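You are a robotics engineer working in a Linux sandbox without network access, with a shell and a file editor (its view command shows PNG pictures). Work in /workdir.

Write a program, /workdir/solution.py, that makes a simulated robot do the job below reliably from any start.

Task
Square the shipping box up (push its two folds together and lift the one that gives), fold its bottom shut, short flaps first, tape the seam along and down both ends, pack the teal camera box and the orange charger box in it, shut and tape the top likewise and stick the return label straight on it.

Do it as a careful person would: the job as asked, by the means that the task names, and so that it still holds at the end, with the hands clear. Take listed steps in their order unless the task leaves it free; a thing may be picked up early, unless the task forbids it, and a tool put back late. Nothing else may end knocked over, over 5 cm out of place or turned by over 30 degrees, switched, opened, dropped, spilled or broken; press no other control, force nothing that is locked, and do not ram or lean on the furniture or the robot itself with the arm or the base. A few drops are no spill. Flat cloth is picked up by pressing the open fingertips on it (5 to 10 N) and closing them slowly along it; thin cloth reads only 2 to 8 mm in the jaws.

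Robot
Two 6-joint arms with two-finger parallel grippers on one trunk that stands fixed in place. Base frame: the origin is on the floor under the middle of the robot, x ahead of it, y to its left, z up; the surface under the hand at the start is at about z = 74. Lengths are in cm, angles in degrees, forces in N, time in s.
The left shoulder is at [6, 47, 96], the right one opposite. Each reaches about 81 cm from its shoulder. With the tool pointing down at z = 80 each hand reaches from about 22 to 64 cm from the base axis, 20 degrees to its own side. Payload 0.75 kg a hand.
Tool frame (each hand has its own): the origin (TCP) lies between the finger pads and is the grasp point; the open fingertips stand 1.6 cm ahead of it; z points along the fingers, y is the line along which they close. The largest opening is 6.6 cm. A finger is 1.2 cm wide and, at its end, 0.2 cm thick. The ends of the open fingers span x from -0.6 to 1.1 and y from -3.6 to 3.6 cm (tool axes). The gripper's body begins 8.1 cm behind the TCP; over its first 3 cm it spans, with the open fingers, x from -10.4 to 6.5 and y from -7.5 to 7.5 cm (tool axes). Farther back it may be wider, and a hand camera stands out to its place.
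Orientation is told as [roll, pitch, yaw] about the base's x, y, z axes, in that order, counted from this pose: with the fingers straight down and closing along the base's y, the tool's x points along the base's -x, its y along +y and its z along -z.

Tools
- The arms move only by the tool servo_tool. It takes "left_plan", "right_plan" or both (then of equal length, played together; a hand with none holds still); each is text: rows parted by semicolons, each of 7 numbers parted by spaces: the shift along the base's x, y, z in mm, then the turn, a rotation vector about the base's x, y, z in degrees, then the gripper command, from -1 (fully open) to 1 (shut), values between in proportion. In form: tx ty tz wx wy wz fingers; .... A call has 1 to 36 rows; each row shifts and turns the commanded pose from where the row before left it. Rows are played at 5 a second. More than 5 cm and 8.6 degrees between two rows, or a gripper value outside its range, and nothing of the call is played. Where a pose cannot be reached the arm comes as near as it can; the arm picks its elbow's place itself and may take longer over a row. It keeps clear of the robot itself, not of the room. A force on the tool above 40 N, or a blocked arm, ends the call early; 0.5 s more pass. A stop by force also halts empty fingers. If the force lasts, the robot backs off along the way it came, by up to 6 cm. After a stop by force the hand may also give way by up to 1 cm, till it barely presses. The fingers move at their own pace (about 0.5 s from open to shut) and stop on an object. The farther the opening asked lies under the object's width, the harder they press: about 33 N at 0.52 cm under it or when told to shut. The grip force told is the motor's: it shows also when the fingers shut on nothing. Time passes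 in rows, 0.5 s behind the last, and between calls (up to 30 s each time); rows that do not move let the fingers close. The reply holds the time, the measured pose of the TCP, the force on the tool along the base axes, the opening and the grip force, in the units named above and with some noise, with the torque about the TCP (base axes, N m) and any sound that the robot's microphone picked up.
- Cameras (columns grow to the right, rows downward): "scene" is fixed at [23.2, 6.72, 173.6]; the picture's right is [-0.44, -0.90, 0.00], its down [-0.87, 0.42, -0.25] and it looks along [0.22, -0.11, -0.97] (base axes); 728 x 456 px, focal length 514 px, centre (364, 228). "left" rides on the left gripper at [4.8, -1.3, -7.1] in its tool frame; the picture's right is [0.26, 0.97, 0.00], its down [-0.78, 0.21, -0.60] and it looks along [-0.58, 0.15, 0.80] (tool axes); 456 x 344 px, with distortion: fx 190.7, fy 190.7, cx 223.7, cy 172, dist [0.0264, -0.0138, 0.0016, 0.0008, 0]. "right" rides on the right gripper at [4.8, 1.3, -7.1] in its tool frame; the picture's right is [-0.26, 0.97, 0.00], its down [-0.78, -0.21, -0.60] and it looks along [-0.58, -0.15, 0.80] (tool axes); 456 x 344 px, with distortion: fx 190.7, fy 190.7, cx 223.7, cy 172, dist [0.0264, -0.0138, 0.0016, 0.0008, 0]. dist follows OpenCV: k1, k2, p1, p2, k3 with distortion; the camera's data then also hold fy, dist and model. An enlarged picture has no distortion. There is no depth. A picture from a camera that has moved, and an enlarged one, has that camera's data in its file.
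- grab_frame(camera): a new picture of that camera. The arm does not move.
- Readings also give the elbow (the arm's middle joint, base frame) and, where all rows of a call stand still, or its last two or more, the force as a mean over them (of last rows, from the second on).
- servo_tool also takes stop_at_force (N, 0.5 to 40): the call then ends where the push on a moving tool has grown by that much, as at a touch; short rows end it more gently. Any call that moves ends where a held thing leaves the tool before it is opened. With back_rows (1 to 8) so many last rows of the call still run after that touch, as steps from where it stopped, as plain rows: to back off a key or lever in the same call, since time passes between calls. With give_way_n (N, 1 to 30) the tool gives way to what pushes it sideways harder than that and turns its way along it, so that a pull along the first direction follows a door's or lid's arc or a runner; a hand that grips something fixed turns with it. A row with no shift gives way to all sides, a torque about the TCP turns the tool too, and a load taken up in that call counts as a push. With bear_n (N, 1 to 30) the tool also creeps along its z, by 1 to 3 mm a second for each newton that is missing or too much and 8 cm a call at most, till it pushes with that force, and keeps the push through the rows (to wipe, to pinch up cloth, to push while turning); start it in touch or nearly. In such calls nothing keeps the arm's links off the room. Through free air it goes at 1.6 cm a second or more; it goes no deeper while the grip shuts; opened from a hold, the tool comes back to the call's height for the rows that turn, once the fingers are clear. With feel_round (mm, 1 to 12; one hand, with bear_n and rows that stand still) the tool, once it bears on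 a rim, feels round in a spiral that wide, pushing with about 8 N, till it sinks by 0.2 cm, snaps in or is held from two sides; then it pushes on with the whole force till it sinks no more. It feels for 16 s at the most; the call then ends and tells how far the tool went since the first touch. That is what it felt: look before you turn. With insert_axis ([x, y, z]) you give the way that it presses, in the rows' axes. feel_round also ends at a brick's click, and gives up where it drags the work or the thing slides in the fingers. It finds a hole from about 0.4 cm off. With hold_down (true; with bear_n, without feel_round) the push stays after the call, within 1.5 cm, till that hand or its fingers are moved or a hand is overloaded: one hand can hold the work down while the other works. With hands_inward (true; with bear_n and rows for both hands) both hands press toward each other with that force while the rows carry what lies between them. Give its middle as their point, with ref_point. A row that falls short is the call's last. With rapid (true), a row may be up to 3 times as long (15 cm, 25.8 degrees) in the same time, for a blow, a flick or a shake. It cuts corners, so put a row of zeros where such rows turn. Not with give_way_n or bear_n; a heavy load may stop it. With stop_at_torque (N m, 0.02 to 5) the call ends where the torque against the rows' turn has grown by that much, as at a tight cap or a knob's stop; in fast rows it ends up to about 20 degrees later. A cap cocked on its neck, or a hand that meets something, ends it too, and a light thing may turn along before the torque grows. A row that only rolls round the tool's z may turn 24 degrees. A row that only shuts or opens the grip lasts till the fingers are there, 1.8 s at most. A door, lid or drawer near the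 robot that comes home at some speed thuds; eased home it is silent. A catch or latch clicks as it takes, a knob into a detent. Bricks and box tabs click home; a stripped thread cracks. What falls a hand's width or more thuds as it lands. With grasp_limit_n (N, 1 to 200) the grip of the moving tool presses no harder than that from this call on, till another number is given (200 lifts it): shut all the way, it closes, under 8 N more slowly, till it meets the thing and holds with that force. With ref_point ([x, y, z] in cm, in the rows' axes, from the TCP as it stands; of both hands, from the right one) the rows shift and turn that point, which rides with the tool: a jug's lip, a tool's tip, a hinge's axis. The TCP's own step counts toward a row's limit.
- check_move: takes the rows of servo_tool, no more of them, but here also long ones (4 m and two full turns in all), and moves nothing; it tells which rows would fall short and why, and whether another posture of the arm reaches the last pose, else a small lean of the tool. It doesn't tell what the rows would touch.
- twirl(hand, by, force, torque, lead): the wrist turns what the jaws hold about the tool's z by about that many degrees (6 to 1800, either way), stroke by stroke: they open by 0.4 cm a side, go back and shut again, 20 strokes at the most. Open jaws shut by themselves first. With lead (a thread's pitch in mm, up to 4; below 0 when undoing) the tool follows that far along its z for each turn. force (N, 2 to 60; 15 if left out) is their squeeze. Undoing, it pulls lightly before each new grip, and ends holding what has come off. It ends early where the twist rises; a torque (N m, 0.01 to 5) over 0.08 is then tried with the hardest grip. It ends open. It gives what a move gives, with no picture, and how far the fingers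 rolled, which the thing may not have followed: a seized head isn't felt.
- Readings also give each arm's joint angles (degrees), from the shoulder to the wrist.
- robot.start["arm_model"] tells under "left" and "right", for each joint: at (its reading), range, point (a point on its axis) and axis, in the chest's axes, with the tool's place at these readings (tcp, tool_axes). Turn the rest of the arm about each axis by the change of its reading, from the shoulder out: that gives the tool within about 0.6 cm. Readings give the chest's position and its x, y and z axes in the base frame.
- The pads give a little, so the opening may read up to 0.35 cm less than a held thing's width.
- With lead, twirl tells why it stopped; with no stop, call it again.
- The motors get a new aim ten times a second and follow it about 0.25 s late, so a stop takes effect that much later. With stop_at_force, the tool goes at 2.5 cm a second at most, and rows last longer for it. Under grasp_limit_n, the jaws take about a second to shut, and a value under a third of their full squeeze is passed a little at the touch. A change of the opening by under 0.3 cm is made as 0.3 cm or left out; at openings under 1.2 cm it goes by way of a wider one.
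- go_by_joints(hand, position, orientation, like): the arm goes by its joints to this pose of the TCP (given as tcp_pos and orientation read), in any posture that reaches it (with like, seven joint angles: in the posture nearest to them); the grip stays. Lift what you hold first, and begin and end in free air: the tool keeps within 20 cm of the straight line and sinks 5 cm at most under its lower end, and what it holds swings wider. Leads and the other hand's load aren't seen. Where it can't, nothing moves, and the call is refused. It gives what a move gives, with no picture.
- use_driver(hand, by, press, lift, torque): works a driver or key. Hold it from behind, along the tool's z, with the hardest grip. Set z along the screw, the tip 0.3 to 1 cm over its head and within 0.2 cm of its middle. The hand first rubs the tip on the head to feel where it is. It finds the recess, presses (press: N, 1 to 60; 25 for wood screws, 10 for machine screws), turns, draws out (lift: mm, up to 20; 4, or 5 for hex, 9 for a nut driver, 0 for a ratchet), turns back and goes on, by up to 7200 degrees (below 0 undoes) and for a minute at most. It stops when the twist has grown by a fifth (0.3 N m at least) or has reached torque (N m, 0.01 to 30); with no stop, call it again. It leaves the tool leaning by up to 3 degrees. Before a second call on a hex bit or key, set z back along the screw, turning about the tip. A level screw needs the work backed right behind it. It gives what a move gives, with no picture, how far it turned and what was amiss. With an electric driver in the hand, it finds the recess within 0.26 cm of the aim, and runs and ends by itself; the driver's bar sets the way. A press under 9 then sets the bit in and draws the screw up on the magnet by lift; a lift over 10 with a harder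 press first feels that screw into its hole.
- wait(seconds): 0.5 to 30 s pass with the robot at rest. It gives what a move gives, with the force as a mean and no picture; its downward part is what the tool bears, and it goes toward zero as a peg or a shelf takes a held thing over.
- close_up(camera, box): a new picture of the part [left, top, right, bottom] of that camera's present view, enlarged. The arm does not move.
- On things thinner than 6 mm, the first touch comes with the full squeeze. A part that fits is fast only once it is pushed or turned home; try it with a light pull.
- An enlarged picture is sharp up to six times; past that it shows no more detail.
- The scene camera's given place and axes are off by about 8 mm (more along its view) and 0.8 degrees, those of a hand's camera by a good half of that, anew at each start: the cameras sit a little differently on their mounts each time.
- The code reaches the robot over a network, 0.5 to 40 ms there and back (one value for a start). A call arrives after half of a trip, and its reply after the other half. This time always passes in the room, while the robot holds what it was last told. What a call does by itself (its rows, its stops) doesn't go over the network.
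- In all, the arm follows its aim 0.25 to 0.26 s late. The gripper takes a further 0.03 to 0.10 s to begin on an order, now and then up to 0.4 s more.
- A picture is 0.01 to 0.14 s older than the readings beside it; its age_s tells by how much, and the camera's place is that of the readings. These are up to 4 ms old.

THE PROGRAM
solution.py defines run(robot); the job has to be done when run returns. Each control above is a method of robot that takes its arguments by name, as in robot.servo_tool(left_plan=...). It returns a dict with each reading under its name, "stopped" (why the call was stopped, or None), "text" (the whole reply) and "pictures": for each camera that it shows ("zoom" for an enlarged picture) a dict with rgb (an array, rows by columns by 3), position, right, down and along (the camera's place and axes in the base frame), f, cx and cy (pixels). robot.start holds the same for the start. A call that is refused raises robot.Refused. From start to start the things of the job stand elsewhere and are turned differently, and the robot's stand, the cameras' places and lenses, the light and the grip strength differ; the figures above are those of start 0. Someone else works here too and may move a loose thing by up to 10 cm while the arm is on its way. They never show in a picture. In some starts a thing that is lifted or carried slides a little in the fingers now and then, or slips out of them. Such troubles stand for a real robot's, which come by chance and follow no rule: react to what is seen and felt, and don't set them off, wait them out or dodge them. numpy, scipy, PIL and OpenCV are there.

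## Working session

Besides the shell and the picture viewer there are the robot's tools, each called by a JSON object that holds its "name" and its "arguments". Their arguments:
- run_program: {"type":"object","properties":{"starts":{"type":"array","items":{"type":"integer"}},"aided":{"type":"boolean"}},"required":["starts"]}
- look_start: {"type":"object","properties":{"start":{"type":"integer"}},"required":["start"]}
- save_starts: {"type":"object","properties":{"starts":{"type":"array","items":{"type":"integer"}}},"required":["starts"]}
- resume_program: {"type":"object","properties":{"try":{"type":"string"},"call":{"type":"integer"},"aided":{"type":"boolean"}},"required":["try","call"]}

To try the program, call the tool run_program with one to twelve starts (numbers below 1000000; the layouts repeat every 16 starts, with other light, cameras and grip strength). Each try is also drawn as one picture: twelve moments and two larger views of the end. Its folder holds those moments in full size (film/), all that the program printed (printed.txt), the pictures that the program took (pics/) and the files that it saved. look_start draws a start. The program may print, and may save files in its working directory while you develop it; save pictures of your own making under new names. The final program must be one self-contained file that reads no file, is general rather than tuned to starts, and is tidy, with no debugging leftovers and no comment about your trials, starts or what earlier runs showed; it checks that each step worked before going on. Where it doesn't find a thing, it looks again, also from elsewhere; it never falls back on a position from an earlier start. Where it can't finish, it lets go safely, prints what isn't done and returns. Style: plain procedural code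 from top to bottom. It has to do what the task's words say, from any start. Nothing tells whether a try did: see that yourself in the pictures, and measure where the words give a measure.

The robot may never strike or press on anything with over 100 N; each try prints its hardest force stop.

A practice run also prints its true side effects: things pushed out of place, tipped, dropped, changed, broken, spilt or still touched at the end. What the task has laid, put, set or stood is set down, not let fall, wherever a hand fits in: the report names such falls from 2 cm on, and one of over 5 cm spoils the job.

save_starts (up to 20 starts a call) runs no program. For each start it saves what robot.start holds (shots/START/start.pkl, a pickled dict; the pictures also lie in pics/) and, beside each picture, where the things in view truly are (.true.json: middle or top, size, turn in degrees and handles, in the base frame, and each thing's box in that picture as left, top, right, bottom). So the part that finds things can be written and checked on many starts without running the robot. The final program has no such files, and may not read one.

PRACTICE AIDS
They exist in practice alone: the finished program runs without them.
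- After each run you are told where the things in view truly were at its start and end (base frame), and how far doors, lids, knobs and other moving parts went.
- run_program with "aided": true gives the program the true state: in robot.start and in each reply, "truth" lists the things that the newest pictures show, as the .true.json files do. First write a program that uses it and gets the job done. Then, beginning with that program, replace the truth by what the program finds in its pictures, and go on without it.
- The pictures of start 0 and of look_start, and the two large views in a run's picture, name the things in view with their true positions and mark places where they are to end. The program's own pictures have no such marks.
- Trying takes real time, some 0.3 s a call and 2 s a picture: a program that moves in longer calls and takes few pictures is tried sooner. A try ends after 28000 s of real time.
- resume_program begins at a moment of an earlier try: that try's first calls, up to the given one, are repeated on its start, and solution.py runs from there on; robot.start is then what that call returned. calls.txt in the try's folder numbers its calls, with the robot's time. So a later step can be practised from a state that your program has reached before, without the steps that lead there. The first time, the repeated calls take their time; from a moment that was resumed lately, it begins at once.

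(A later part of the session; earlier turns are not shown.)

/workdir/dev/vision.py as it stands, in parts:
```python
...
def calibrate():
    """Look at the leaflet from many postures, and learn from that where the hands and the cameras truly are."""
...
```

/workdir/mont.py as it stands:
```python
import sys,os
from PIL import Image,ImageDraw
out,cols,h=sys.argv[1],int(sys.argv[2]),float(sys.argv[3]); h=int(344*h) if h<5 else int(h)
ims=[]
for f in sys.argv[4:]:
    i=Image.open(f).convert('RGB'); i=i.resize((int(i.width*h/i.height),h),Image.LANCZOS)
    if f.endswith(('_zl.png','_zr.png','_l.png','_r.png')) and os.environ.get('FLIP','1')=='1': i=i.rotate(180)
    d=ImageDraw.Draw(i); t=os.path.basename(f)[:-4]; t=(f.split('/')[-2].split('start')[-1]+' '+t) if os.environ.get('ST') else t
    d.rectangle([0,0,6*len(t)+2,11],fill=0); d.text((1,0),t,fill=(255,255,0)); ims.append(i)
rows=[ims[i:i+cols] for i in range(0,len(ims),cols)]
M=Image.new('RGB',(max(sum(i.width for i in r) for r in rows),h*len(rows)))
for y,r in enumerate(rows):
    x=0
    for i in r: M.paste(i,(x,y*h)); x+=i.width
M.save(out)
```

{"name": "run_program", "arguments": {"starts": [0,1,2,4,5,6,7,8,9,10,12,14], "aided": true}}

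```text
start 0: the program ran to its end; ended at 78 s after 45 calls; force stops 0; side effects: none; picture: runs/108_start0/film.png
truly, at the start (base frame, cm): shipping box middle [41.5, -11.5, 74.2], turned -90.0 degrees; teal camera box middle [43.1, 11.0, 76.1], turned -116.0 degrees; shipping box inside top [37.0, -11.5, 82.3], turned -90.0 degrees; orange charger box middle [31.7, 22.7, 75.7], turned 161.0 degrees; return label middle [53.9, 17.5, 81.5], turned -90.0 degrees; shipping box left bottom flap middle [32.8, -8.5, 74.8], turned to 0.0 degrees (shut 90.0, open 0.0); shipping box front bottom flap middle [32.4, -11.5, 74.2], turned to 0.0 degrees (shut 90.0, open 0.0); shipping box left wall middle [41.5, -8.5, 74.8], turned to 2.0 degrees (shut 90.0, open 0.0); shipping box back bottom flap middle [32.4, -27.5, 75.1], turned to 0.0 degrees (shut 90.0, open 0.0); label feeder middle [56.5, 17.5, 77.7], turned -90.0 degrees; shipping box back wall middle [41.5, -27.5, 75.1], turned to 178.0 degrees (shut 90.0, open 0.0); shipping box left top flap middle [50.2, -8.5, 74.8], turned to 0.0 degrees (shut 90.0, open 0.0); shipping box front top flap middle [50.6, -11.5, 74.2], turned to 0.0 degrees (shut 90.0, open 0.0); shipping box back top flap middle [50.6, -27.5, 75.1], turned to 0.0 degrees (shut 90.0, open 0.0)
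truly, at the end (base frame, cm): shipping box middle [41.5, -11.5, 74.2], turned -90.0 degrees; teal camera box middle [43.1, 11.0, 76.1], turned -116.0 degrees; shipping box inside top [37.0, -11.5, 82.3], turned -90.0 degrees; orange charger box middle [31.7, 22.7, 75.7], turned 161.0 degrees; return label middle [53.9, 17.5, 81.5], turned -90.0 degrees; red tape gun middle [44.5, -50.5, 76.9], turned 10.0 degrees; shipping box right bottom flap middle [32.8, -30.5, 74.5], turned to -0.0 degrees (shut 90.0, open 0.0); shipping box back bottom flap middle [32.4, -27.5, 75.1], turned to 0.0 degrees (shut 90.0, open 0.0); shipping box right wall middle [41.5, -30.5, 74.5], turned to 2.0 degrees (shut 90.0, open 0.0); shipping box back wall middle [41.5, -27.5, 75.1], turned to 178.0 degrees (shut 90.0, open 0.0); shipping box right top flap middle [50.2, -30.5, 74.5], turned to -0.0 degrees (shut 90.0, open 0.0); shipping box back top flap middle [50.6, -27.5, 75.1], turned to 0.0 degrees (shut 90.0, open 0.0); label feeder middle [56.5, 17.5, 77.7], turned -90.0 degrees
truly, parts that move: shipping box left bottom flap turns from 90 (shut) to 0 (open) degrees: 0 at the start, 0 to 0 on the way, 0 at the end; shipping box front bottom flap turns from 90 (shut) to 0 (open) degrees: 0 at the start, 0 to 0 on the way, 0 at the end; shipping box left wall turns from 90 (shut) to 0 (open) degrees: 2 at the start, 2 to 2 on the way, 2 at the end; shipping box back bottom flap turns from 90 (shut) to 0 (open) degrees: 0 at the start, 0 to 0 on the way, 0 at the end; shipping box back wall turns from 90 (shut) to 0 (open) degrees: 178 at the start, 178 to 178 on the way, 178 at the end; shipping box left top flap turns from 90 (shut) to 0 (open) degrees: 0 at the start, 0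 to 0 on the way, 0 at the end; shipping box front top flap turns from 90 (shut) to 0 (open) degrees: 0 at the start, 0 to 0 on the way, 0 at the end; shipping box back top flap turns from 90 (shut) to 0 (open) degrees: 0 at the start, 0 to 0 on the way, 0 at the end

start 1: the program ran to its end; ended at 77 s after 45 calls; force stops 0; side effects: none; picture: runs/108_start1/film.png
truly, at the start (base frame, cm): teal camera box middle [51.5, 8.2, 76.1], turned -76.0 degrees; shipping box inside top [49.1, -13.5, 82.3], turned -111.0 degrees; orange charger box middle [40.6, 10.9, 75.7], turned 138.0 degrees; return label middle [65.1, 12.1, 81.5], turned -85.0 degrees; shipping box back bottom flap middle [39.0, -26.8, 75.1], turned to 0.0 degrees (shut 90.0, open 0.0); shipping box front bottom flap middle [44.7, -11.9, 74.2], turned to 0.0 degrees (shut 90.0, open 0.0); shipping box left bottom flap middle [46.1, -9.2, 74.8], turned to 0.0 degrees (shut 90.0, open 0.0); shipping box back wall middle [47.6, -30.1, 75.1], turned to 178.0 degrees (shut 90.0, open 0.0); shipping box left wall middle [54.3, -12.3, 74.8], turned to 2.0 degrees (shut 90.0, open 0.0); shipping box back top flap middle [56.1, -33.3, 75.1], turned to 0.0 degrees (shut 90.0, open 0.0); shipping box front top flap middle [61.8, -18.4, 74.2], turned to 0.0 degrees (shut 90.0, open 0.0); shipping box left top flap middle [62.5, -15.4, 74.8], turned to 0.0 degrees (shut 90.0, open 0.0); label feeder middle [67.7, 12.3, 77.7], turned -85.0 degrees; red tape gun middle [53.0, -53.4, 76.9], turned 11.0 degrees
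truly, at the end (base frame, cm): teal camera box middle [51.5, 8.2, 76.1], turned -76.0 degrees; shipping box inside top [49.1, -13.5, 82.3], turned -111.0 degrees; orange charger box middle [40.6, 10.9, 75.7], turned 138.0 degrees; return label middle [65.1, 12.1, 81.5], turned -85.0 degrees; shipping box right bottom flap middle [38.3, -29.8, 74.5], turned to -0.0 degrees (shut 90.0, open 0.0); shipping box right wall middle [46.5, -32.9, 74.5], turned to 2.0 degrees (shut 90.0, open 0.0); shipping box back bottom flap middle [39.0, -26.8, 75.1], turned to 0.0 degrees (shut 90.0, open 0.0); red tape gun middle [53.0, -53.4, 76.9], turned 11.0 degrees; shipping box back wall middle [47.6, -30.1, 75.1], turned to 178.0 degrees (shut 90.0, open 0.0); shipping box right top flap middle [54.7, -36.0, 74.5], turned to -0.0 degrees (shut 90.0, open 0.0); shipping box back top flap middle [56.1, -33.3, 75.1], turned to 0.0 degrees (shut 90.0, open 0.0)
truly, parts that move: shipping box back bottom flap turns from 90 (shut) to 0 (open) degrees: 0 at the start, 0 to 0 on the way, 0 at the end; shipping box front bottom flap turns from 90 (shut) to 0 (open) degrees: 0 at the start, 0 to 0 on the way, 0 at the end; shipping box left bottom flap turns from 90 (shut) to 0 (open) degrees: 0 at the start, 0 to 0 on the way, 0 at the end; shipping box back wall turns from 90 (shut) to 0 (open) degrees: 178 at the start, 178 to 178 on the way, 178 at the end; shipping box left wall turns from 90 (shut) to 0 (open) degrees: 2 at the start, 2 to 2 on the way, 2 at the end; shipping box back top flap turns from 90 (shut) to 0 (open) degrees: 0 at the start, 0 to 0 on the way, 0 at the end; shipping box front top flap turns from 90 (shut) to 0 (open) degrees: 0 at the start, 0 to 0 on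 the way, 0 at the end; shipping box left top flap turns from 90 (shut) to 0 (open) degrees: 0 at the start, 0 to 0 on the way, 0 at the end

start 2: the program ran to its end; ended at 76 s after 44 calls; force stops 0; side effects: none; picture: runs/108_start2/film.png
truly, at the start (base frame, cm): shipping box middle [46.9, -13.6, 74.2], turned -74.0 degrees; teal camera box middle [41.2, 13.5, 76.1], turned 98.0 degrees; shipping box inside top [42.6, -14.8, 82.3], turned -74.0 degrees; orange charger box middle [32.4, 10.2, 75.7], turned 99.0 degrees; return label middle [51.9, 14.9, 81.5], turned -114.0 degrees; shipping box front bottom flap middle [38.1, -16.1, 74.2], turned to 0.0 degrees (shut 90.0, open 0.0); shipping box left bottom flap middle [37.7, -13.1, 74.8], turned to 0.0 degrees (shut 90.0, open 0.0); shipping box back bottom flap middle [42.5, -31.5, 75.1], turned to 0.0 degrees (shut 90.0, open 0.0); shipping box left wall middle [46.1, -10.7, 74.8], turned to 2.0 degrees (shut 90.0, open 0.0); shipping box back wall middle [51.3, -28.9, 75.1], turned to 178.0 degrees (shut 90.0, open 0.0); shipping box left top flap middle [54.5, -8.2, 74.8], turned to 0.0 degrees (shut 90.0, open 0.0); shipping box front top flap middle [55.7, -11.0, 74.2], turned to 0.0 degrees (shut 90.0, open 0.0); shipping box back top flap middle [60.1, -26.4, 75.1], turned to 0.0 degrees (shut 90.0, open 0.0); label feeder middle [54.2, 13.9, 77.7], turned -114.0 degrees
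truly, at the end (base frame, cm): shipping box middle [46.9, -13.6, 74.2], turned -74.0 degrees; teal camera box middle [41.2, 13.5, 76.1], turned 98.0 degrees; shipping box inside top [42.6, -14.8, 82.3], turned -74.0 degrees; orange charger box middle [32.4, 10.2, 75.7], turned 99.0 degrees; return label middle [51.9, 14.9, 81.5], turned -114.0 degrees; shipping box back bottom flap middle [42.5, -31.5, 75.1], turned to 0.0 degrees (shut 90.0, open 0.0); red tape gun middle [48.0, -60.4, 76.9], turned -7.0 degrees; shipping box back wall middle [51.3, -28.9, 75.1], turned to 178.0 degrees (shut 90.0, open 0.0)
truly, parts that move: shipping box front bottom flap turns from 90 (shut) to 0 (open) degrees: 0 at the start, 0 to 0 on the way, 0 at the end; shipping box left bottom flap turns from 90 (shut) to 0 (open) degrees: 0 at the start, 0 to 0 on the way, 0 at the end; shipping box back bottom flap turns from 90 (shut) to 0 (open) degrees: 0 at the start, 0 to 0 on the way, 0 at the end; shipping box left wall turns from 90 (shut) to 0 (open) degrees: 2 at the start, 2 to 2 on the way, 2 at the end; shipping box back wall turns from 90 (shut) to 0 (open) degrees: 178 at the start, 178 to 178 on the way, 178 at the end; shipping box left top flap turns from 90 (shut) to 0 (open) degrees: 0 at the start, 0 to 0 on the way, 0 at the end; shipping box front top flap turns from 90 (shut) to 0 (open) degrees: 0 at the start, 0 to 0 on the way, 0 at the end; shipping box back top flap turns from 90 (shut) to 0 (open) degrees: 0 at the start, 0 to 0 on the way, 0 at the end

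start 4: the program ran to its end; ended at 79 s after 45 calls; force stops 0; side effects: none; picture: runs/108_start4/film.png
truly, at the start (base frame, cm): shipping box middle [43.7, -8.9, 74.2], turned -76.0 degrees; teal camera box middle [43.5, 23.1, 76.1], turned -25.0 degrees; shipping box inside top [39.4, -10.0, 82.3], turned -76.0 degrees; orange charger box middle [36.5, 12.0, 75.7], turned 94.0 degrees; return label middle [58.2, 16.6, 81.5], turned -87.0 degrees; shipping box left bottom flap middle [34.5, -8.1, 74.8], turned to 0.0 degrees (shut 90.0, open 0.0); label feeder middle [60.8, 16.7, 77.7], turned -87.0 degrees; shipping box front bottom flap middle [34.8, -11.1, 74.2], turned to 0.0 degrees (shut 90.0, open 0.0); shipping box left wall middle [43.0, -6.0, 74.8], turned to 2.0 degrees (shut 90.0, open 0.0); shipping box left top flap middle [51.5, -3.9, 74.8], turned to 0.0 degrees (shut 90.0, open 0.0); shipping box back bottom flap middle [38.7, -26.7, 75.1], turned to 0.0 degrees (shut 90.0, open 0.0); shipping box front top flap middle [52.6, -6.8, 74.2], turned to 0.0 degrees (shut 90.0, open 0.0); shipping box back wall middle [47.5, -24.5, 75.1], turned to 178.0 degrees (shut 90.0, open 0.0); shipping box back top flap middle [56.4, -22.3, 75.1], turned to 0.0 degrees (shut 90.0, open 0.0)
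truly, at the end (base frame, cm): shipping box middle [43.7, -8.9, 74.2], turned -76.0 degrees; teal camera box middle [43.5, 23.1, 76.1], turned -25.0 degrees; shipping box inside top [39.4, -10.0, 82.3], turned -76.0 degrees; orange charger box middle [36.5, 12.0, 75.7], turned 94.0 degrees; return label middle [58.2, 16.6, 81.5], turned -87.0 degrees; red tape gun middle [46.2, -54.1, 76.9], turned 12.0 degrees; shipping box back bottom flap middle [38.7, -26.7, 75.1], turned to 0.0 degrees (shut 90.0, open 0.0); shipping box right wall middle [48.3, -27.4, 74.5], turned to 2.0 degrees (shut 90.0, open 0.0)
truly, parts that move: shipping box left bottom flap turns from 90 (shut) to 0 (open) degrees: 0 at the start, 0 to 0 on the way, 0 at the end; shipping box front bottom flap turns from 90 (shut) to 0 (open) degrees: 0 at the start, 0 to 0 on the way, 0 at the end; shipping box left wall turns from 90 (shut) to 0 (open) degrees: 2 at the start, 2 to 2 on the way, 2 at the end; shipping box left top flap turns from 90 (shut) to 0 (open) degrees: 0 at the start, 0 to 0 on the way, 0 at the end; shipping box back bottom flap turns from 90 (shut) to 0 (open) degrees: 0 at the start, 0 to 0 on the way, 0 at the end; shipping box front top flap turns from 90 (shut) to 0 (open) degrees: 0 at the start, 0 to 0 on the way, 0 at the end; shipping box back wall turns from 90 (shut) to 0 (open) degrees: 178 at the start, 178 to 178 on the way, 178 at the end; shipping box back top flap turns from 90 (shut) to 0 (open) degrees: 0 at the start, 0 to 0 on the way, 0 at the end

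start 5: the program ran to its end; ended at 77 s after 44 calls; force stops 0; side effects: none; picture: runs/108_start5/film.png
truly, at the start (base frame, cm): teal camera box middle [47.9, 23.3, 76.1], turned 136.0 degrees; shipping box inside top [41.5, 0.2, 82.3], turned -107.0 degrees; orange charger box middle [35.1, 18.8, 75.7], turned -146.0 degrees; return label middle [62.1, 21.7, 81.5], turned -84.0 degrees; shipping box back bottom flap middle [32.3, -13.8, 75.1], turned to 0.0 degrees (shut 90.0, open 0.0); shipping box front bottom flap middle [37.0, 1.5, 74.2], turned to 0.0 degrees (shut 90.0, open 0.0); shipping box back wall middle [41.0, -16.4, 75.1], turned to 178.0 degrees (shut 90.0, open 0.0); shipping box left bottom flap middle [38.3, 4.3, 74.8], turned to 0.0 degrees (shut 90.0, open 0.0); shipping box left wall middle [46.6, 1.7, 74.8], turned to 2.0 degrees (shut 90.0, open 0.0); shipping box back top flap middle [49.8, -19.1, 75.1], turned to 0.0 degrees (shut 90.0, open 0.0); shipping box front top flap middle [54.5, -3.8, 74.2], turned to 0.0 degrees (shut 90.0, open 0.0); shipping box left top flap middle [55.0, -0.8, 74.8], turned to 0.0 degrees (shut 90.0, open 0.0); label feeder middle [64.7, 22.0, 77.7], turned -84.0 degrees
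truly, at the end (base frame, cm): teal camera box middle [47.9, 23.3, 76.1], turned 136.0 degrees; shipping box inside top [41.5, 0.2, 82.3], turned -107.0 degrees; orange charger box middle [35.1, 18.8, 75.7], turned -146.0 degrees; return label middle [62.1, 21.7, 81.5], turned -84.0 degrees; red tape gun middle [48.9, -42.8, 76.9], turned -9.0 degrees
truly, parts that move: shipping box back bottom flap turns from 90 (shut) to 0 (open) degrees: 0 at the start, 0 to 0 on the way, 0 at the end; shipping box front bottom flap turns from 90 (shut) to 0 (open) degrees: 0 at the start, 0 to 0 on the way, 0 at the end; shipping box back wall turns from 90 (shut) to 0 (open) degrees: 178 at the start, 178 to 178 on the way, 178 at the end; shipping box left bottom flap turns from 90 (shut) to 0 (open) degrees: 0 at the start, 0 to 0 on the way, 0 at the end; shipping box left wall turns from 90 (shut) to 0 (open) degrees: 2 at the start, 2 to 2 on the way, 2 at the end; shipping box back top flap turns from 90 (shut) to 0 (open) degrees: 0 at the start, 0 to 0 on the way, 0 at the end; shipping box front top flap turns from 90 (shut) to 0 (open) degrees: 0 at the start, 0 to 0 on the way, 0 at the end; shipping box left top flap turns from 90 (shut) to 0 (open) degrees: 0 at the start, 0 to 0 on the way, 0 at the end

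start 6: the program ran to its end; ended at 77 s after 45 calls; force stops 0; side effects: none; picture: runs/108_start6/film.png
truly, at the start (base frame, cm): teal camera box middle [42.5, 23.0, 76.1], turned -7.0 degrees; shipping box inside top [42.4, -8.5, 82.3], turned -110.0 degrees; orange charger box middle [34.0, 11.5, 75.7], turned 100.0 degrees; return label middle [57.9, 18.6, 81.5], turned -100.0 degrees; shipping box front bottom flap middle [38.0, -6.9, 74.2], turned to 0.0 degrees (shut 90.0, open 0.0); shipping box back bottom flap middle [32.6, -21.9, 75.1], turned to 0.0 degrees (shut 90.0, open 0.0); shipping box left bottom flap middle [39.4, -4.2, 74.8], turned to 0.0 degrees (shut 90.0, open 0.0); shipping box back wall middle [41.2, -25.0, 75.1], turned to 178.0 degrees (shut 90.0, open 0.0); shipping box left wall middle [47.6, -7.1, 74.8], turned to 2.0 degrees (shut 90.0, open 0.0); shipping box front top flap middle [55.2, -13.1, 74.2], turned to 0.0 degrees (shut 90.0, open 0.0); shipping box back top flap middle [49.8, -28.1, 75.1], turned to 0.0 degrees (shut 90.0, open 0.0); shipping box left top flap middle [55.8, -10.1, 74.8], turned to 0.0 degrees (shut 90.0, open 0.0); shipping box leaflet middle [71.1, -15.5, 87.3], turned -99.0 degrees; label feeder middle [60.5, 18.1, 77.7], turned -100.0 degrees; red tape gun middle [43.8, -51.4, 76.9], turned -3.0 degrees
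truly, at the end (base frame, cm): teal camera box middle [42.5, 23.0, 76.1], turned -7.0 degrees; shipping box inside top [42.4, -8.5, 82.3], turned -110.0 degrees; orange charger box middle [34.0, 11.5, 75.7], turned 100.0 degrees; return label middle [57.9, 18.6, 81.5], turned -100.0 degrees; red tape gun middle [43.8, -51.4, 76.9], turned -3.0 degrees; shipping box right wall middle [40.2, -27.9, 74.5], turned to 2.0 degrees (shut 90.0, open 0.0); shipping box back wall middle [41.2, -25.0, 75.1], turned to 178.0 degrees (shut 90.0, open 0.0); shipping box right top flap middle [48.4, -30.8, 74.5], turned to -0.0 degrees (shut 90.0, open 0.0); shipping box right bottom flap middle [31.9, -24.9, 74.5], turned to -0.0 degrees (shut 90.0, open 0.0); shipping box back top flap middle [49.8, -28.1, 75.1], turned to 0.0 degrees (shut 90.0, open 0.0); shipping box back bottom flap middle [32.6, -21.9, 75.1], turned to 0.0 degrees (shut 90.0, open 0.0)
truly, parts that move: shipping box front bottom flap turns from 90 (shut) to 0 (open) degrees: 0 at the start, 0 to 0 on the way, 0 at the end; shipping box back bottom flap turns from 90 (shut) to 0 (open) degrees: 0 at the start, 0 to 0 on the way, 0 at the end; shipping box left bottom flap turns from 90 (shut) to 0 (open) degrees: 0 at the start, 0 to 0 on the way, 0 at the end; shipping box back wall turns from 90 (shut) to 0 (open) degrees: 178 at the start, 178 to 178 on the way, 178 at the end; shipping box left wall turns from 90 (shut) to 0 (open) degrees: 2 at the start, 2 to 2 on the way, 2 at the end; shipping box front top flap turns from 90 (shut) to 0 (open) degrees: 0 at the start, 0 to 0 on the way, 0 at the end; shipping box back top flap turns from 90 (shut) to 0 (open) degrees: 0 at the start, 0 to 0 on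 the way, 0 at the end; shipping box left top flap turns from 90 (shut) to 0 (open) degrees: 0 at the start, 0 to 0 on the way, 0 at the end

start 7: the program ran to its end; ended at 78 s after 44 calls; force stops 0; side effects: none; picture: runs/108_start7/film.png
truly, at the start (base frame, cm): teal camera box middle [46.8, 18.8, 76.1], turned -142.0 degrees; shipping box inside top [47.1, -15.0, 82.3], turned -86.0 degrees; orange charger box middle [34.4, 9.1, 75.7], turned -115.0 degrees; return label middle [61.4, 13.7, 81.5], turned -108.0 degrees; shipping box front bottom flap middle [42.4, -15.3, 74.2], turned to 0.0 degrees (shut 90.0, open 0.0); shipping box left bottom flap middle [42.6, -12.3, 74.8], turned to 0.0 degrees (shut 90.0, open 0.0); shipping box back bottom flap middle [43.7, -31.3, 75.1], turned to 0.0 degrees (shut 90.0, open 0.0); shipping box left wall middle [51.3, -11.6, 74.8], turned to 2.0 degrees (shut 90.0, open 0.0); shipping box back wall middle [52.8, -30.6, 75.1], turned to 178.0 degrees (shut 90.0, open 0.0); shipping box left top flap middle [60.0, -10.9, 74.8], turned to 0.0 degrees (shut 90.0, open 0.0); shipping box front top flap middle [60.6, -13.9, 74.2], turned to 0.0 degrees (shut 90.0, open 0.0); shipping box back top flap middle [61.9, -29.9, 75.1], turned to 0.0 degrees (shut 90.0, open 0.0); red tape gun middle [49.4, -52.8, 76.9], turned 5.0 degrees
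truly, at the end (base frame, cm): teal camera box middle [46.8, 18.8, 76.1], turned -142.0 degrees; shipping box inside top [47.1, -15.0, 82.3], turned -86.0 degrees; orange charger box middle [34.4, 9.1, 75.7], turned -115.0 degrees; return label middle [61.4, 13.7, 81.5], turned -108.0 degrees; red tape gun middle [49.4, -52.8, 76.9], turned 5.0 degrees; shipping box right bottom flap middle [44.3, -34.3, 74.5], turned to -0.0 degrees (shut 90.0, open 0.0); shipping box back bottom flap middle [43.7, -31.3, 75.1], turned to 0.0 degrees (shut 90.0, open 0.0); shipping box back wall middle [52.8, -30.6, 75.1], turned to 178.0 degrees (shut 90.0, open 0.0)
truly, parts that move: shipping box front bottom flap turns from 90 (shut) to 0 (open) degrees: 0 at the start, 0 to 0 on the way, 0 at the end; shipping box left bottom flap turns from 90 (shut) to 0 (open) degrees: 0 at the start, 0 to 0 on the way, 0 at the end; shipping box back bottom flap turns from 90 (shut) to 0 (open) degrees: 0 at the start, 0 to 0 on the way, 0 at the end; shipping box left wall turns from 90 (shut) to 0 (open) degrees: 2 at the start, 2 to 2 on the way, 2 at the end; shipping box back wall turns from 90 (shut) to 0 (open) degrees: 178 at the start, 178 to 178 on the way, 178 at the end; shipping box left top flap turns from 90 (shut) to 0 (open) degrees: 0 at the start, 0 to 0 on the way, 0 at the end; shipping box front top flap turns from 90 (shut) to 0 (open) degrees: 0 at the start, 0 to 0 on the way, 0 at the end; shipping box back top flap turns from 90 (shut) to 0 (open) degrees: 0 at the start, 0 to 0 on the way, 0 at the end

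start 8: the program ran to its end; ended at 78 s after 46 calls; force stops 0; side effects: none; picture: runs/108_start8/film.png
truly, at the start (base frame, cm): shipping box middle [41.5, -21.5, 74.2], turned -90.0 degrees; teal camera box middle [39.5, 7.5, 76.1], turned -90.0 degrees; shipping box inside top [37.0, -21.5, 82.3], turned -90.0 degrees; orange charger box middle [31.6, 2.5, 75.7], turned -109.0 degrees; return label middle [53.9, 7.5, 81.5], turned -90.0 degrees; shipping box back wall middle [41.5, -37.5, 75.1], turned to 178.0 degrees (shut 90.0, open 0.0); shipping box back bottom flap middle [32.4, -37.5, 75.1], turned to 0.0 degrees (shut 90.0, open 0.0); shipping box back top flap middle [50.6, -37.5, 75.1], turned to 0.0 degrees (shut 90.0, open 0.0); shipping box left wall middle [41.5, -18.5, 74.8], turned to 2.0 degrees (shut 90.0, open 0.0); shipping box front bottom flap middle [32.4, -21.5, 74.2], turned to 0.0 degrees (shut 90.0, open 0.0); shipping box front top flap middle [50.6, -21.5, 74.2], turned to 0.0 degrees (shut 90.0, open 0.0); shipping box left bottom flap middle [32.8, -18.5, 74.8], turned to 0.0 degrees (shut 90.0, open 0.0); shipping box left top flap middle [50.2, -18.5, 74.8], turned to 0.0 degrees (shut 90.0, open 0.0); shipping box leaflet middle [73.5, -25.5, 87.3], turned -90.0 degrees; red tape gun middle [44.5, -60.5, 76.9], turned 10.0 degrees; label feeder middle [56.5, 7.5, 77.7], turned -90.0 degrees
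truly, at the end (base frame, cm): shipping box middle [41.5, -21.5, 74.2], turned -90.0 degrees; teal camera box middle [39.5, 7.5, 76.1], turned -90.0 degrees; shipping box inside top [37.0, -21.5, 82.3], turned -90.0 degrees; orange charger box middle [31.6, 2.5, 75.7], turned -109.0 degrees; return label middle [53.9, 7.5, 81.5], turned -90.0 degrees; shipping box back bottom flap middle [32.4, -37.5, 75.1], turned to 0.0 degrees (shut 90.0, open 0.0); shipping box back wall middle [41.5, -37.5, 75.1], turned to 178.0 degrees (shut 90.0, open 0.0); red tape gun middle [44.5, -60.5, 76.9], turned 10.0 degrees; shipping box back top flap middle [50.6, -37.5, 75.1], turned to 0.0 degrees (shut 90.0, open 0.0)
truly, parts that move: shipping box back wall turns from 90 (shut) to 0 (open) degrees: 178 at the start, 178 to 178 on the way, 178 at the end; shipping box back bottom flap turns from 90 (shut) to 0 (open) degrees: 0 at the start, 0 to 0 on the way, 0 at the end; shipping box back top flap turns from 90 (shut) to 0 (open) degrees: 0 at the start, 0 to 0 on the way, 0 at the end; shipping box left wall turns from 90 (shut) to 0 (open) degrees: 2 at the start, 2 to 2 on the way, 2 at the end; shipping box front bottom flap turns from 90 (shut) to 0 (open) degrees: 0 at the start, 0 to 0 on the way, 0 at the end; shipping box front top flap turns from 90 (shut) to 0 (open) degrees: 0 at the start, 0 to 0 on the way, 0 at the end; shipping box left bottom flap turns from 90 (shut) to 0 (open) degrees: 0 at the start, 0 to 0 on the way, 0 at the end; shipping box left top flap turns from 90 (shut) to 0 (open) degrees: 0 at the start, 0 to 0 on the way, 0 at the end

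start 9: the program ran to its end; ended at 76 s after 44 calls; force stops 0; side effects: none; picture: runs/108_start9/film.png
truly, at the start (base frame, cm): shipping box middle [36.7, -11.5, 74.2], turned -85.0 degrees; teal camera box middle [40.5, 18.5, 76.1], turned -85.0 degrees; shipping box inside top [32.2, -11.9, 82.3], turned -85.0 degrees; orange charger box middle [29.1, 12.0, 75.7], turned 62.0 degrees; return label middle [50.8, 15.2, 81.5], turned -116.0 degrees; label feeder middle [53.1, 14.0, 77.7], turned -116.0 degrees; shipping box left bottom flap middle [27.7, -9.3, 74.8], turned to 0.0 degrees (shut 90.0, open 0.0); shipping box left wall middle [36.4, -8.5, 74.8], turned to 2.0 degrees (shut 90.0, open 0.0); shipping box front bottom flap middle [27.6, -12.3, 74.2], turned to 0.0 degrees (shut 90.0, open 0.0); shipping box back bottom flap middle [29.0, -28.2, 75.1], turned to 0.0 degrees (shut 90.0, open 0.0); shipping box back wall middle [38.1, -27.4, 75.1], turned to 178.0 degrees (shut 90.0, open 0.0); shipping box left top flap middle [45.1, -7.7, 74.8], turned to 0.0 degrees (shut 90.0, open 0.0); shipping box front top flap middle [45.8, -10.7, 74.2], turned to 0.0 degrees (shut 90.0, open 0.0); shipping box back top flap middle [47.2, -26.6, 75.1], turned to 0.0 degrees (shut 90.0, open 0.0); shipping box leaflet middle [65.9, -16.6, 87.3], turned -90.0 degrees
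truly, at the end (base frame, cm): shipping box middle [36.7, -11.5, 74.2], turned -85.0 degrees; teal camera box middle [40.5, 18.5, 76.1], turned -85.0 degrees; shipping box inside top [32.2, -11.9, 82.3], turned -85.0 degrees; orange charger box middle [29.1, 12.0, 75.7], turned 62.0 degrees; return label middle [50.8, 15.2, 81.5], turned -116.0 degrees; red tape gun middle [44.9, -47.1, 76.9], turned 1.0 degrees; shipping box right bottom flap middle [29.6, -31.2, 74.5], turned to -0.0 degrees (shut 90.0, open 0.0); shipping box right wall middle [38.4, -30.5, 74.5], turned to 2.0 degrees (shut 90.0, open 0.0); shipping box back bottom flap middle [29.0, -28.2, 75.1], turned to 0.0 degrees (shut 90.0, open 0.0); shipping box back wall middle [38.1, -27.4, 75.1], turned to 178.0 degrees (shut 90.0, open 0.0); shipping box right top flap middle [47.1, -29.7, 74.5], turned to -0.0 degrees (shut 90.0, open 0.0); shipping box back top flap middle [47.2, -26.6, 75.1], turned to 0.0 degrees (shut 90.0, open 0.0); label feeder middle [53.1, 14.0, 77.7], turned -116.0 degrees
truly, parts that move: shipping box left bottom flap turns from 90 (shut) to 0 (open) degrees: 0 at the start, 0 to 0 on the way, 0 at the end; shipping box left wall turns from 90 (shut) to 0 (open) degrees: 2 at the start, 2 to 2 on the way, 2 at the end; shipping box front bottom flap turns from 90 (shut) to 0 (open) degrees: 0 at the start, 0 to 0 on the way, 0 at the end; shipping box back bottom flap turns from 90 (shut) to 0 (open) degrees: 0 at the start, 0 to 0 on the way, 0 at the end; shipping box back wall turns from 90 (shut) to 0 (open) degrees: 178 at the start, 178 to 178 on the way, 178 at the end; shipping box left top flap turns from 90 (shut) to 0 (open) degrees: 0 at the start, 0 to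 0 on the way, 0 at the end; shipping box front top flap turns from 90 (shut) to 0 (open) degrees: 0 at the start, 0 to 0 on the way, 0 at the end; shipping box back top flap turns from 90 (shut) to 0 (open) degrees: 0 at the start, 0 to 0 on the way, 0 at the end

start 10: the program ran to its end; ended at 78 s after 44 calls; force stops 0; side effects: none; picture: runs/108_start10/film.png
truly, at the start (base frame, cm): shipping box middle [36.6, -3.7, 74.2], turned -82.0 degrees; teal camera box middle [41.8, 31.0, 76.1], turned -112.0 degrees; shipping box inside top [32.2, -4.3, 82.3], turned -82.0 degrees; orange charger box middle [32.7, 27.7, 75.7], turned -89.0 degrees; return label middle [57.7, 27.4, 81.5], turned -110.0 degrees; shipping box left wall middle [36.2, -0.7, 74.8], turned to 2.0 degrees (shut 90.0, open 0.0); shipping box left bottom flap middle [27.5, -1.9, 74.8], turned to 0.0 degrees (shut 90.0, open 0.0); shipping box front bottom flap middle [27.5, -4.9, 74.2], turned to 0.0 degrees (shut 90.0, open 0.0); shipping box back wall middle [38.8, -19.5, 75.1], turned to 178.0 degrees (shut 90.0, open 0.0); shipping box back bottom flap middle [29.7, -20.8, 75.1], turned to 0.0 degrees (shut 90.0, open 0.0); shipping box left top flap middle [44.8, 0.5, 74.8], turned to 0.0 degrees (shut 90.0, open 0.0); shipping box front top flap middle [45.6, -2.5, 74.2], turned to 0.0 degrees (shut 90.0, open 0.0); shipping box back top flap middle [47.8, -18.3, 75.1], turned to 0.0 degrees (shut 90.0, open 0.0); label feeder middle [60.2, 26.5, 77.7], turned -110.0 degrees; shipping box leaflet middle [70.0, -5.6, 87.3], turned -94.0 degrees; red tape gun middle [43.5, -44.0, 76.9], turned 10.0 degrees
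truly, at the end (base frame, cm): shipping box middle [36.6, -3.7, 74.2], turned -82.0 degrees; teal camera box middle [41.8, 31.0, 76.1], turned -112.0 degrees; shipping box inside top [32.2, -4.3, 82.3], turned -82.0 degrees; orange charger box middle [32.7, 27.7, 75.7], turned -89.0 degrees; return label middle [57.7, 27.4, 81.5], turned -110.0 degrees; red tape gun middle [43.5, -44.0, 76.9], turned 10.0 degrees; shipping box right bottom flap middle [30.5, -23.7, 74.5], turned to -0.0 degrees (shut 90.0, open 0.0); shipping box right wall middle [39.2, -22.6, 74.5], turned to 2.0 degrees (shut 90.0, open 0.0); shipping box back bottom flap middle [29.7, -20.8, 75.1], turned to 0.0 degrees (shut 90.0, open 0.0); shipping box back wall middle [38.8, -19.5, 75.1], turned to 178.0 degrees (shut 90.0, open 0.0)
truly, parts that move: shipping box left wall turns from 90 (shut) to 0 (open) degrees: 2 at the start, 2 to 2 on the way, 2 at the end; shipping box left bottom flap turns from 90 (shut) to 0 (open) degrees: 0 at the start, 0 to 0 on the way, 0 at the end; shipping box front bottom flap turns from 90 (shut) to 0 (open) degrees: 0 at the start, 0 to 0 on the way, 0 at the end; shipping box back wall turns from 90 (shut) to 0 (open) degrees: 178 at the start, 178 to 178 on the way, 178 at the end; shipping box back bottom flap turns from 90 (shut) to 0 (open) degrees: 0 at the start, 0 to 0 on the way, 0 at the end; shipping box left top flap turns from 90 (shut) to 0 (open) degrees: 0 at the start, 0 to 0 on the way, 0 at the end; shipping box front top flap turns from 90 (shut) to 0 (open) degrees: 0 at the start, 0 to 0 on the way, 0 at the end; shipping box back top flap turns from 90 (shut) to 0 (open) degrees: 0 at the start, 0 to 0 on the way, 0 at the end

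start 12: the program ran to its end; ended at 76 s after 44 calls; force stops 0; side effects: none; picture: runs/108_start12/film.png
truly, at the start (base frame, cm): shipping box middle [42.8, -7.9, 74.2], turned -67.0 degrees; teal camera box middle [47.2, 17.7, 76.1], turned -53.0 degrees; shipping box inside top [38.7, -9.7, 82.3], turned -67.0 degrees; orange charger box middle [36.1, 14.1, 75.7], turned -79.0 degrees; return label middle [62.1, 20.9, 81.5], turned -83.0 degrees; shipping box left bottom flap middle [33.6, -8.6, 74.8], turned to 0.0 degrees (shut 90.0, open 0.0); shipping box front bottom flap middle [34.4, -11.5, 74.2], turned to 0.0 degrees (shut 90.0, open 0.0); shipping box left wall middle [41.6, -5.1, 74.8], turned to 2.0 degrees (shut 90.0, open 0.0); shipping box back bottom flap middle [40.7, -26.2, 75.1], turned to 0.0 degrees (shut 90.0, open 0.0); shipping box back wall middle [49.1, -22.6, 75.1], turned to 178.0 degrees (shut 90.0, open 0.0); shipping box left top flap middle [49.6, -1.7, 74.8], turned to 0.0 degrees (shut 90.0, open 0.0); shipping box front top flap middle [51.2, -4.3, 74.2], turned to 0.0 degrees (shut 90.0, open 0.0); shipping box back top flap middle [57.5, -18.9, 75.1], turned to 0.0 degrees (shut 90.0, open 0.0); label feeder middle [64.7, 21.2, 77.7], turned -83.0 degrees
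truly, at the end (base frame, cm): shipping box middle [42.8, -7.9, 74.2], turned -67.0 degrees; teal camera box middle [47.2, 17.7, 76.1], turned -53.0 degrees; shipping box inside top [38.7, -9.7, 82.3], turned -67.0 degrees; orange charger box middle [36.1, 14.1, 75.7], turned -79.0 degrees; return label middle [62.1, 20.9, 81.5], turned -83.0 degrees; red tape gun middle [50.7, -53.4, 76.9], turned 19.0 degrees; shipping box back bottom flap middle [40.7, -26.2, 75.1], turned to 0.0 degrees (shut 90.0, open 0.0)
truly, parts that move: shipping box left bottom flap turns from 90 (shut) to 0 (open) degrees: 0 at the start, 0 to 0 on the way, 0 at the end; shipping box front bottom flap turns from 90 (shut) to 0 (open) degrees: 0 at the start, 0 to 0 on the way, 0 at the end; shipping box left wall turns from 90 (shut) to 0 (open) degrees: 2 at the start, 2 to 2 on the way, 2 at the end; shipping box back bottom flap turns from 90 (shut) to 0 (open) degrees: 0 at the start, 0 to 0 on the way, 0 at the end; shipping box back wall turns from 90 (shut) to 0 (open) degrees: 178 at the start, 178 to 178 on the way, 178 at the end; shipping box left top flap turns from 90 (shut) to 0 (open) degrees: 0 at the start, 0 to 0 on the way, 0 at the end; shipping box front top flap turns from 90 (shut) to 0 (open) degrees: 0 at the start, 0 to 0 on the way, 0 at the end; shipping box back top flap turns from 90 (shut) to 0 (open) degrees: 0 at the start, 0 to 0 on the way, 0 at the end

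start 14: the program ran to its end; ended at 78 s after 45 calls; force stops 0; side effects: none; picture: runs/108_start14/film.png
truly, at the start (base frame, cm): shipping box middle [45.1, -8.2, 74.2], turned -76.0 degrees; teal camera box middle [46.0, 23.5, 76.1], turned -75.0 degrees; shipping box inside top [40.8, -9.3, 82.3], turned -76.0 degrees; orange charger box middle [35.9, 27.1, 75.7], turned 3.0 degrees; return label middle [56.8, 24.5, 81.5], turned -89.0 degrees; shipping box left bottom flap middle [35.9, -7.5, 74.8], turned to 0.0 degrees (shut 90.0, open 0.0); shipping box front bottom flap middle [36.3, -10.5, 74.2], turned to 0.0 degrees (shut 90.0, open 0.0); shipping box left wall middle [44.4, -5.3, 74.8], turned to 2.0 degrees (shut 90.0, open 0.0); shipping box back bottom flap middle [40.3, -26.0, 75.1], turned to 0.0 degrees (shut 90.0, open 0.0); shipping box left top flap middle [52.8, -3.1, 74.8], turned to 0.0 degrees (shut 90.0, open 0.0); shipping box front top flap middle [53.9, -5.9, 74.2], turned to 0.0 degrees (shut 90.0, open 0.0); shipping box back wall middle [49.1, -23.7, 75.1], turned to 178.0 degrees (shut 90.0, open 0.0); shipping box right bottom flap middle [41.4, -28.8, 74.5], turned to -0.0 degrees (shut 90.0, open 0.0); shipping box right wall middle [49.9, -26.6, 74.5], turned to 2.0 degrees (shut 90.0, open 0.0); shipping box back top flap middle [57.9, -21.4, 75.1], turned to 0.0 degrees (shut 90.0, open 0.0); label feeder middle [59.4, 24.5, 77.7], turned -89.0 degrees
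truly, at the end (base frame, cm): shipping box middle [45.1, -8.2, 74.2], turned -76.0 degrees; teal camera box middle [46.0, 23.5, 76.1], turned -75.0 degrees; shipping box inside top [40.8, -9.3, 82.3], turned -76.0 degrees; orange charger box middle [35.9, 27.1, 75.7], turned 3.0 degrees; return label middle [56.8, 24.5, 81.5], turned -89.0 degrees; red tape gun middle [48.1, -48.6, 76.9], turned -3.0 degrees; shipping box right bottom flap middle [41.4, -28.8, 74.5], turned to -0.0 degrees (shut 90.0, open 0.0); shipping box back bottom flap middle [40.3, -26.0, 75.1], turned to 0.0 degrees (shut 90.0, open 0.0); shipping box right wall middle [49.9, -26.6, 74.5], turned to 2.0 degrees (shut 90.0, open 0.0); label feeder middle [59.4, 24.5, 77.7], turned -89.0 degrees; shipping box back wall middle [49.1, -23.7, 75.1], turned to 178.0 degrees (shut 90.0, open 0.0)
truly, parts that move: shipping box left bottom flap turns from 90 (shut) to 0 (open) degrees: 0 at the start, 0 to 0 on the way, 0 at the end; shipping box front bottom flap turns from 90 (shut) to 0 (open) degrees: 0 at the start, 0 to 0 on the way, 0 at the end; shipping box left wall turns from 90 (shut) to 0 (open) degrees: 2 at the start, 2 to 2 on the way, 2 at the end; shipping box back bottom flap turns from 90 (shut) to 0 (open) degrees: 0 at the start, 0 to 0 on the way, 0 at the end; shipping box left top flap turns from 90 (shut) to 0 (open) degrees: 0 at the start, 0 to 0 on the way, 0 at the end; shipping box front top flap turns from 90 (shut) to 0 (open) degrees: 0 at the start, 0 to 0 on the way, 0 at the end; shipping box back wall turns from 90 (shut) to 0 (open) degrees: 178 at the start, 178 to 178 on the way, 178 at the end; shipping box right bottom flap turns from 90 (shut) to 0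 (open) degrees: -0 at the start, -0 to -0 on the way, -0 at the end
```

```bash
cd /workdir; ls runs | tail -3; ./l 108 330 | grep -v '^$' | head -100
```

```text
108_start7
108_start8
108_start9
== 108_start0
matched lsrlrlrlrlrlr
misfit 0.02 [-1.68 -0.68 -0.17  3.27  0.23  3.62] [ 0.2  -0.56 -0.22  1.34 -1.88  0.07] [-0.17  0.22  0.35  0.12 -0.07 -0.06] [-0.43  0.35 -0.6   0.32 -0.22 -0.08] [ 0.91  0.35 -0.78  0.33 -0.64 -1.01] [ 65.1  -33.23  76.56] [ 78.77   5.01 100.85]
True 65.91634011268616
MARK cal 28 t= 52.4
resync right 0.1 -0.0 0.7 -0.9 -0.5 0.0
MARK end 45 t= 77.6
== 108_start1
matched lslrlrlrlrrlr
misfit 0.02 [-1.59 -0.17  0.33  3.41  0.56 -2.19] [ 0.68  0.22  0.07 -0.37 -0.95  5.63] [-0.23  0.13 -0.04 -0.22  0.13  0.17] [ 0.04 -0.1   0.11 -0.32 -0.61 -0.39] [-0.16  0.23 -0.19 -0.32 -0.71 -0.21] [ 76.13 -38.63  75.57] [ 90.46   2.21 100.17]
True 60.12662434577942
MARK cal 28 t= 51.7
resync right 0.0 0.1 1.0 -0.9 0.2 0.1
MARK end 45 t= 76.7
== 108_start10
matched lsrlrlrlrlrlr
misfit 0.02 [-0.63  0.24 -0.57  3.51 -0.83 -0.85] [ 0.39  0.36 -0.   -2.93  1.04  1.18] [-0.25  0.02 -0.29 -0.07  0.02  0.07] [ 0.    0.01 -0.45 -0.17  0.33  0.26] [ 0.1  -0.38 -0.77 -0.02 -0.05 -0.67] [ 59.33 -27.45  75.13] [ 75.8   10.35 100.16]
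True 68.96999788284302
MARK cal 28 t= 52.6
resync right 0.0 -0.0 0.8 -1.0 -0.2 0.0
MARK end 44 t= 77.9
== 108_start12
matched lsrlrlrlrlrlr
misfit 0.03 [-0.6   0.42 -0.01  0.95  1.77  0.31] [ 0.   -0.26  0.41  1.07  0.    0.37] [ 0.    0.18 -0.41  0.31  0.29  0.21] [ 0.29 -0.19  0.   -0.09 -0.09 -0.13] [ 0.46  0.65  1.48  0.52 -0.59  0.05] [ 67.09 -28.88  75.63] [80.37 10.66 99.76]
True 70.50602078437805
MARK cal 28 t= 51.8
resync right 0.1 0.0 1.1 -1.0 -0.1 0.0
MARK end 44 t= 76.1
== 108_start14
matched lsrlrlrlrlrlr
misfit 0.02 [ 1.08  0.52  0.09 -2.92  0.84 -3.  ] [ 0.28  0.28 -0.08 -1.37  1.26 -0.24] [-0.12  0.72  0.15  0.28  0.07  0.12] [-0.75  0.13  0.25  0.38 -0.19 -0.  ] [ 0.29  0.03 -0.58  0.06  0.34 -0.25] [ 69.58 -33.81  74.42] [ 89.39   7.19 100.2 ]
True 63.67922306060791
MARK cal 28 t= 52.4
resync left -0.1 -0.0 0.7 1.1 0.8 -0.6
resync right 0.1 -0.1 0.8 -1.1 -0.2 0.2
MARK end 45 t= 77.9
== 108_start2
matched lsrlrlrlrlrlr
misfit 0.03 [ 0.46  0.32 -0.27 -0.34 -2.54  3.88] [ 0.28 -0.07  0.01 -2.39 -0.84 -0.3 ] [ 0.01  0.18  0.38 -0.19 -0.01 -0.07] [-0.16 -0.11  0.5   0.25 -0.51 -0.35] [ 0.04  0.13 -2.27 -0.42  0.94  1.08] [ 71.2  -32.01  74.72] [ 87.04   9.53 100.5 ]
True 60.680559158325195
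MARK cal 28 t= 51.9
resync right 0.1 0.0 0.7 -0.9 0.3 0.1
MARK end 44 t= 76.2
== 108_start4
matched rslrlrlrlrlrl
misfit 0.02 [ 0.71 -0.   -0.11 -3.4  -0.5  -0.65] [ 1.55  0.4  -0.45 -3.07 -2.52 -2.97] [-0.07 -0.26  0.16 -0.04 -0.13 -0.08] [-0.3  -0.25 -1.29  0.41 -0.18 -0.1 ] [-0.27 -0.17 -1.47  0.39  0.42 -0.22] [ 70.15 -22.    74.77] [87.65 17.98 99.86]
True 70.46750378608704
MARK cal 28 t= 53.1
resync right -0.1 -0.1 0.8 -0.7 -0.4 -0.2
MARK end 45 t= 78.5
== 108_start5
matched lsrlrlrlrlrlr
misfit 0.02 [ 0.32  0.08  0.25 -1.26 -0.52  1.32] [-0.52  0.05  0.43  2.53 -1.33 -3.47] [-0.2   0.12  0.27 -0.25 -0.13 -0.07] [-0.03  0.4  -1.37  0.   -0.15 -0.15] [-0.19 -0.76  0.97 -0.59 -0.24  0.34] [ 68.82 -31.78  75.08] [83.18  5.85 99.51]
True 70.07962703704834
MARK cal 28 t= 53.1
resync right 0.1 0.0 1.4 -0.7 -0.2 -0.4
MARK end 44 t= 77.3
== 108_start6
matched lsrlrlrlrlrlr
misfit 0.02 [-0.68  0.39  0.04  2.4  -0.77 -4.32] [ 1.31  0.64 -0.24 -4.07  0.22  2.6 ] [-0.13  0.23 -0.89  0.06  0.13  0.18] [ 0.5  -0.23  0.44  0.18  0.19  0.08] [ 0.07 -0.58  1.09  0.28  0.57  0.11] [ 60.34 -32.75  75.28] [79.17  4.69 99.42]
True 65.66692852973938
MARK cal 28 t= 51.2
resync right -0.0 -0.2 1.1 -1.1 -0.2 0.0
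MARK end 45 t= 76.6
== 108_start7
matched rsllrlrlrlrlr
misfit 0.02 [-0.33  0.11  0.17 -0.65  0.2  -0.35] [-0.04  0.44 -0.54  1.36 -1.04  3.76] [-0.04 -0.31  0.28  0.2  -0.33 -0.23] [-0.47 -0.12  0.37  0.05  0.02  0.15] [-0.1  -0.96  0.43  0.45  0.16 -0.03] [ 71.68 -44.08  75.62] [87.12 -4.27 99.95]
True 72.51071071624756
MARK cal 28 t= 52.5
resync right 0.1 -0.2 0.7 -0.9 -0.1 0.2
MARK end 44 t= 77.6
== 108_start8
matched rsllrlrlrlrlr
misfit 0.02 [ 1.35  0.19  0.62 -2.81  0.02  2.83] [-0.73  0.46 -0.08  1.23  2.79 -5.67] [-0.14 -0.09  0.09 -0.33 -0.11 -0.09] [-0.16  0.14 -0.11  0.1   0.15  0.07] [-0.49  0.22 -1.16 -0.85 -0.61  0.27] [ 63.24 -42.9   74.82] [78.01 -5.   99.79]
True 73.61713886260986
MARK cal 28 t= 52.0
resync left -0.1 -0.1 0.8 0.5 1.2 -0.5
resync right 0.1 -0.1 0.8 -0.9 0.4 -0.5
MARK end 46 t= 78.3
== 108_start9
matched lsrlrlrlrlrlr
misfit 0.03 [ 0.12 -0.65  0.43 -1.16  2.51 -0.06] [-0.55 -0.54  0.44  3.57  0.14  3.12] [-0.15  0.27 -0.43  0.22 -0.65 -0.44] [-0.07  0.13  0.04 -0.1  -0.24 -0.14] [-0.59  0.49 -0.75  1.35 -0.11 -0.2 ] [ 55.49 -32.27  75.21] [ 70.03   4.62 100.21]
True 69.10361695289612
MARK cal 28 t= 51.9
resync right 0.1 0.0 0.9 -1.0 0.1 -0.3
MARK end 44 t= 76.1
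```

```bash
cd /workdir
ls runs/108_start0 | tr '\n' ' '; python3 mont.py pics/m.png 3 0.62 $(for s in 0 1 2 4 6 8 9 12 14; do ls runs/108_start$s/p030_zs.png; done)
```

```text
calls.txt cameras.pkl data.jsonl film film.png log.txt p002_zs.pkl p002_zs.png p006_zl.pkl p006_zl.png p007_zr.pkl p007_zr.png p010_zl.pkl p010_zl.png p011_zr.pkl p011_zr.png p014_zl.pkl p014_zl.png p015_zr.pkl p015_zr.png p018_zl.pkl p018_zl.png p019_zr.pkl p019_zr.png p022_zl.pkl p022_zl.png p023_zr.pkl p023_zr.png p026_zl.pkl p026_zl.png p027_zr.pkl p027_zr.png p029_s.png p030_zs.pkl p030_zs.png p031_zs.pkl p031_zs.png p032_zs.pkl p032_zs.png p041_zl.pkl p041_zl.png p042_zr.pkl p042_zr.png p045_zr.pkl p045_zr.png pics printed.txt solution.py state_1.pkl state_12.pkl state_16.pkl state_20.pkl state_24.pkl state_28.pkl state_33.pkl state_34.pkl state_36.pkl state_38.pkl state_4.pkl state_43.pkl state_8.pkl state_cal.pkl state_end.pkl 
```

View /workdir/pics/m.png

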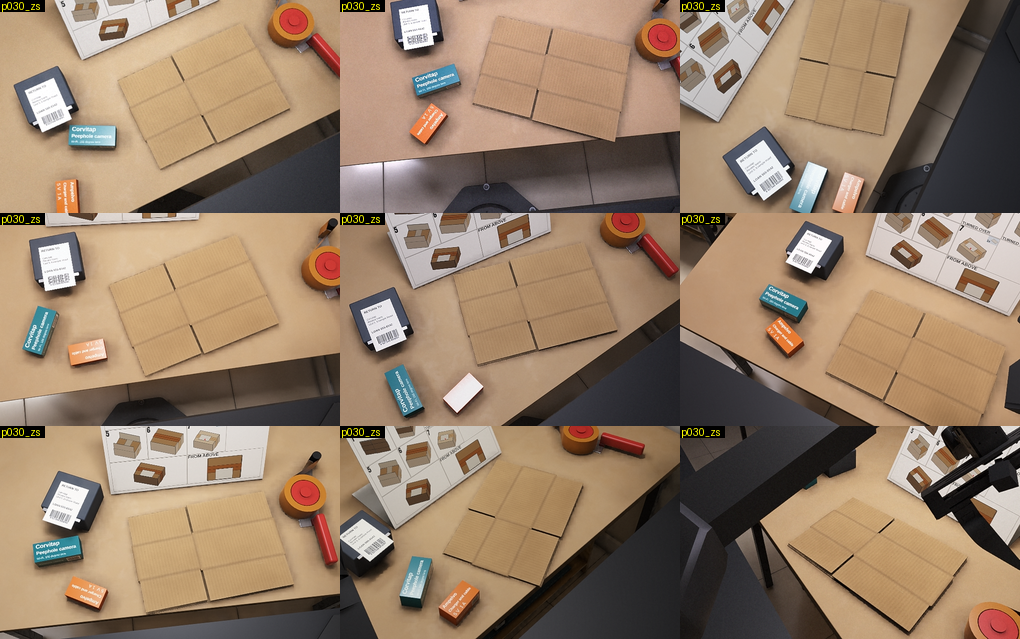

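```bash
cd /workdir && python3 mont.py pics/m.png 3 0.9 $(for s in 0 6 14; do ls runs/108_start$s/p0[34]*_z[lr].png; done)
```

```text
(no output)
```

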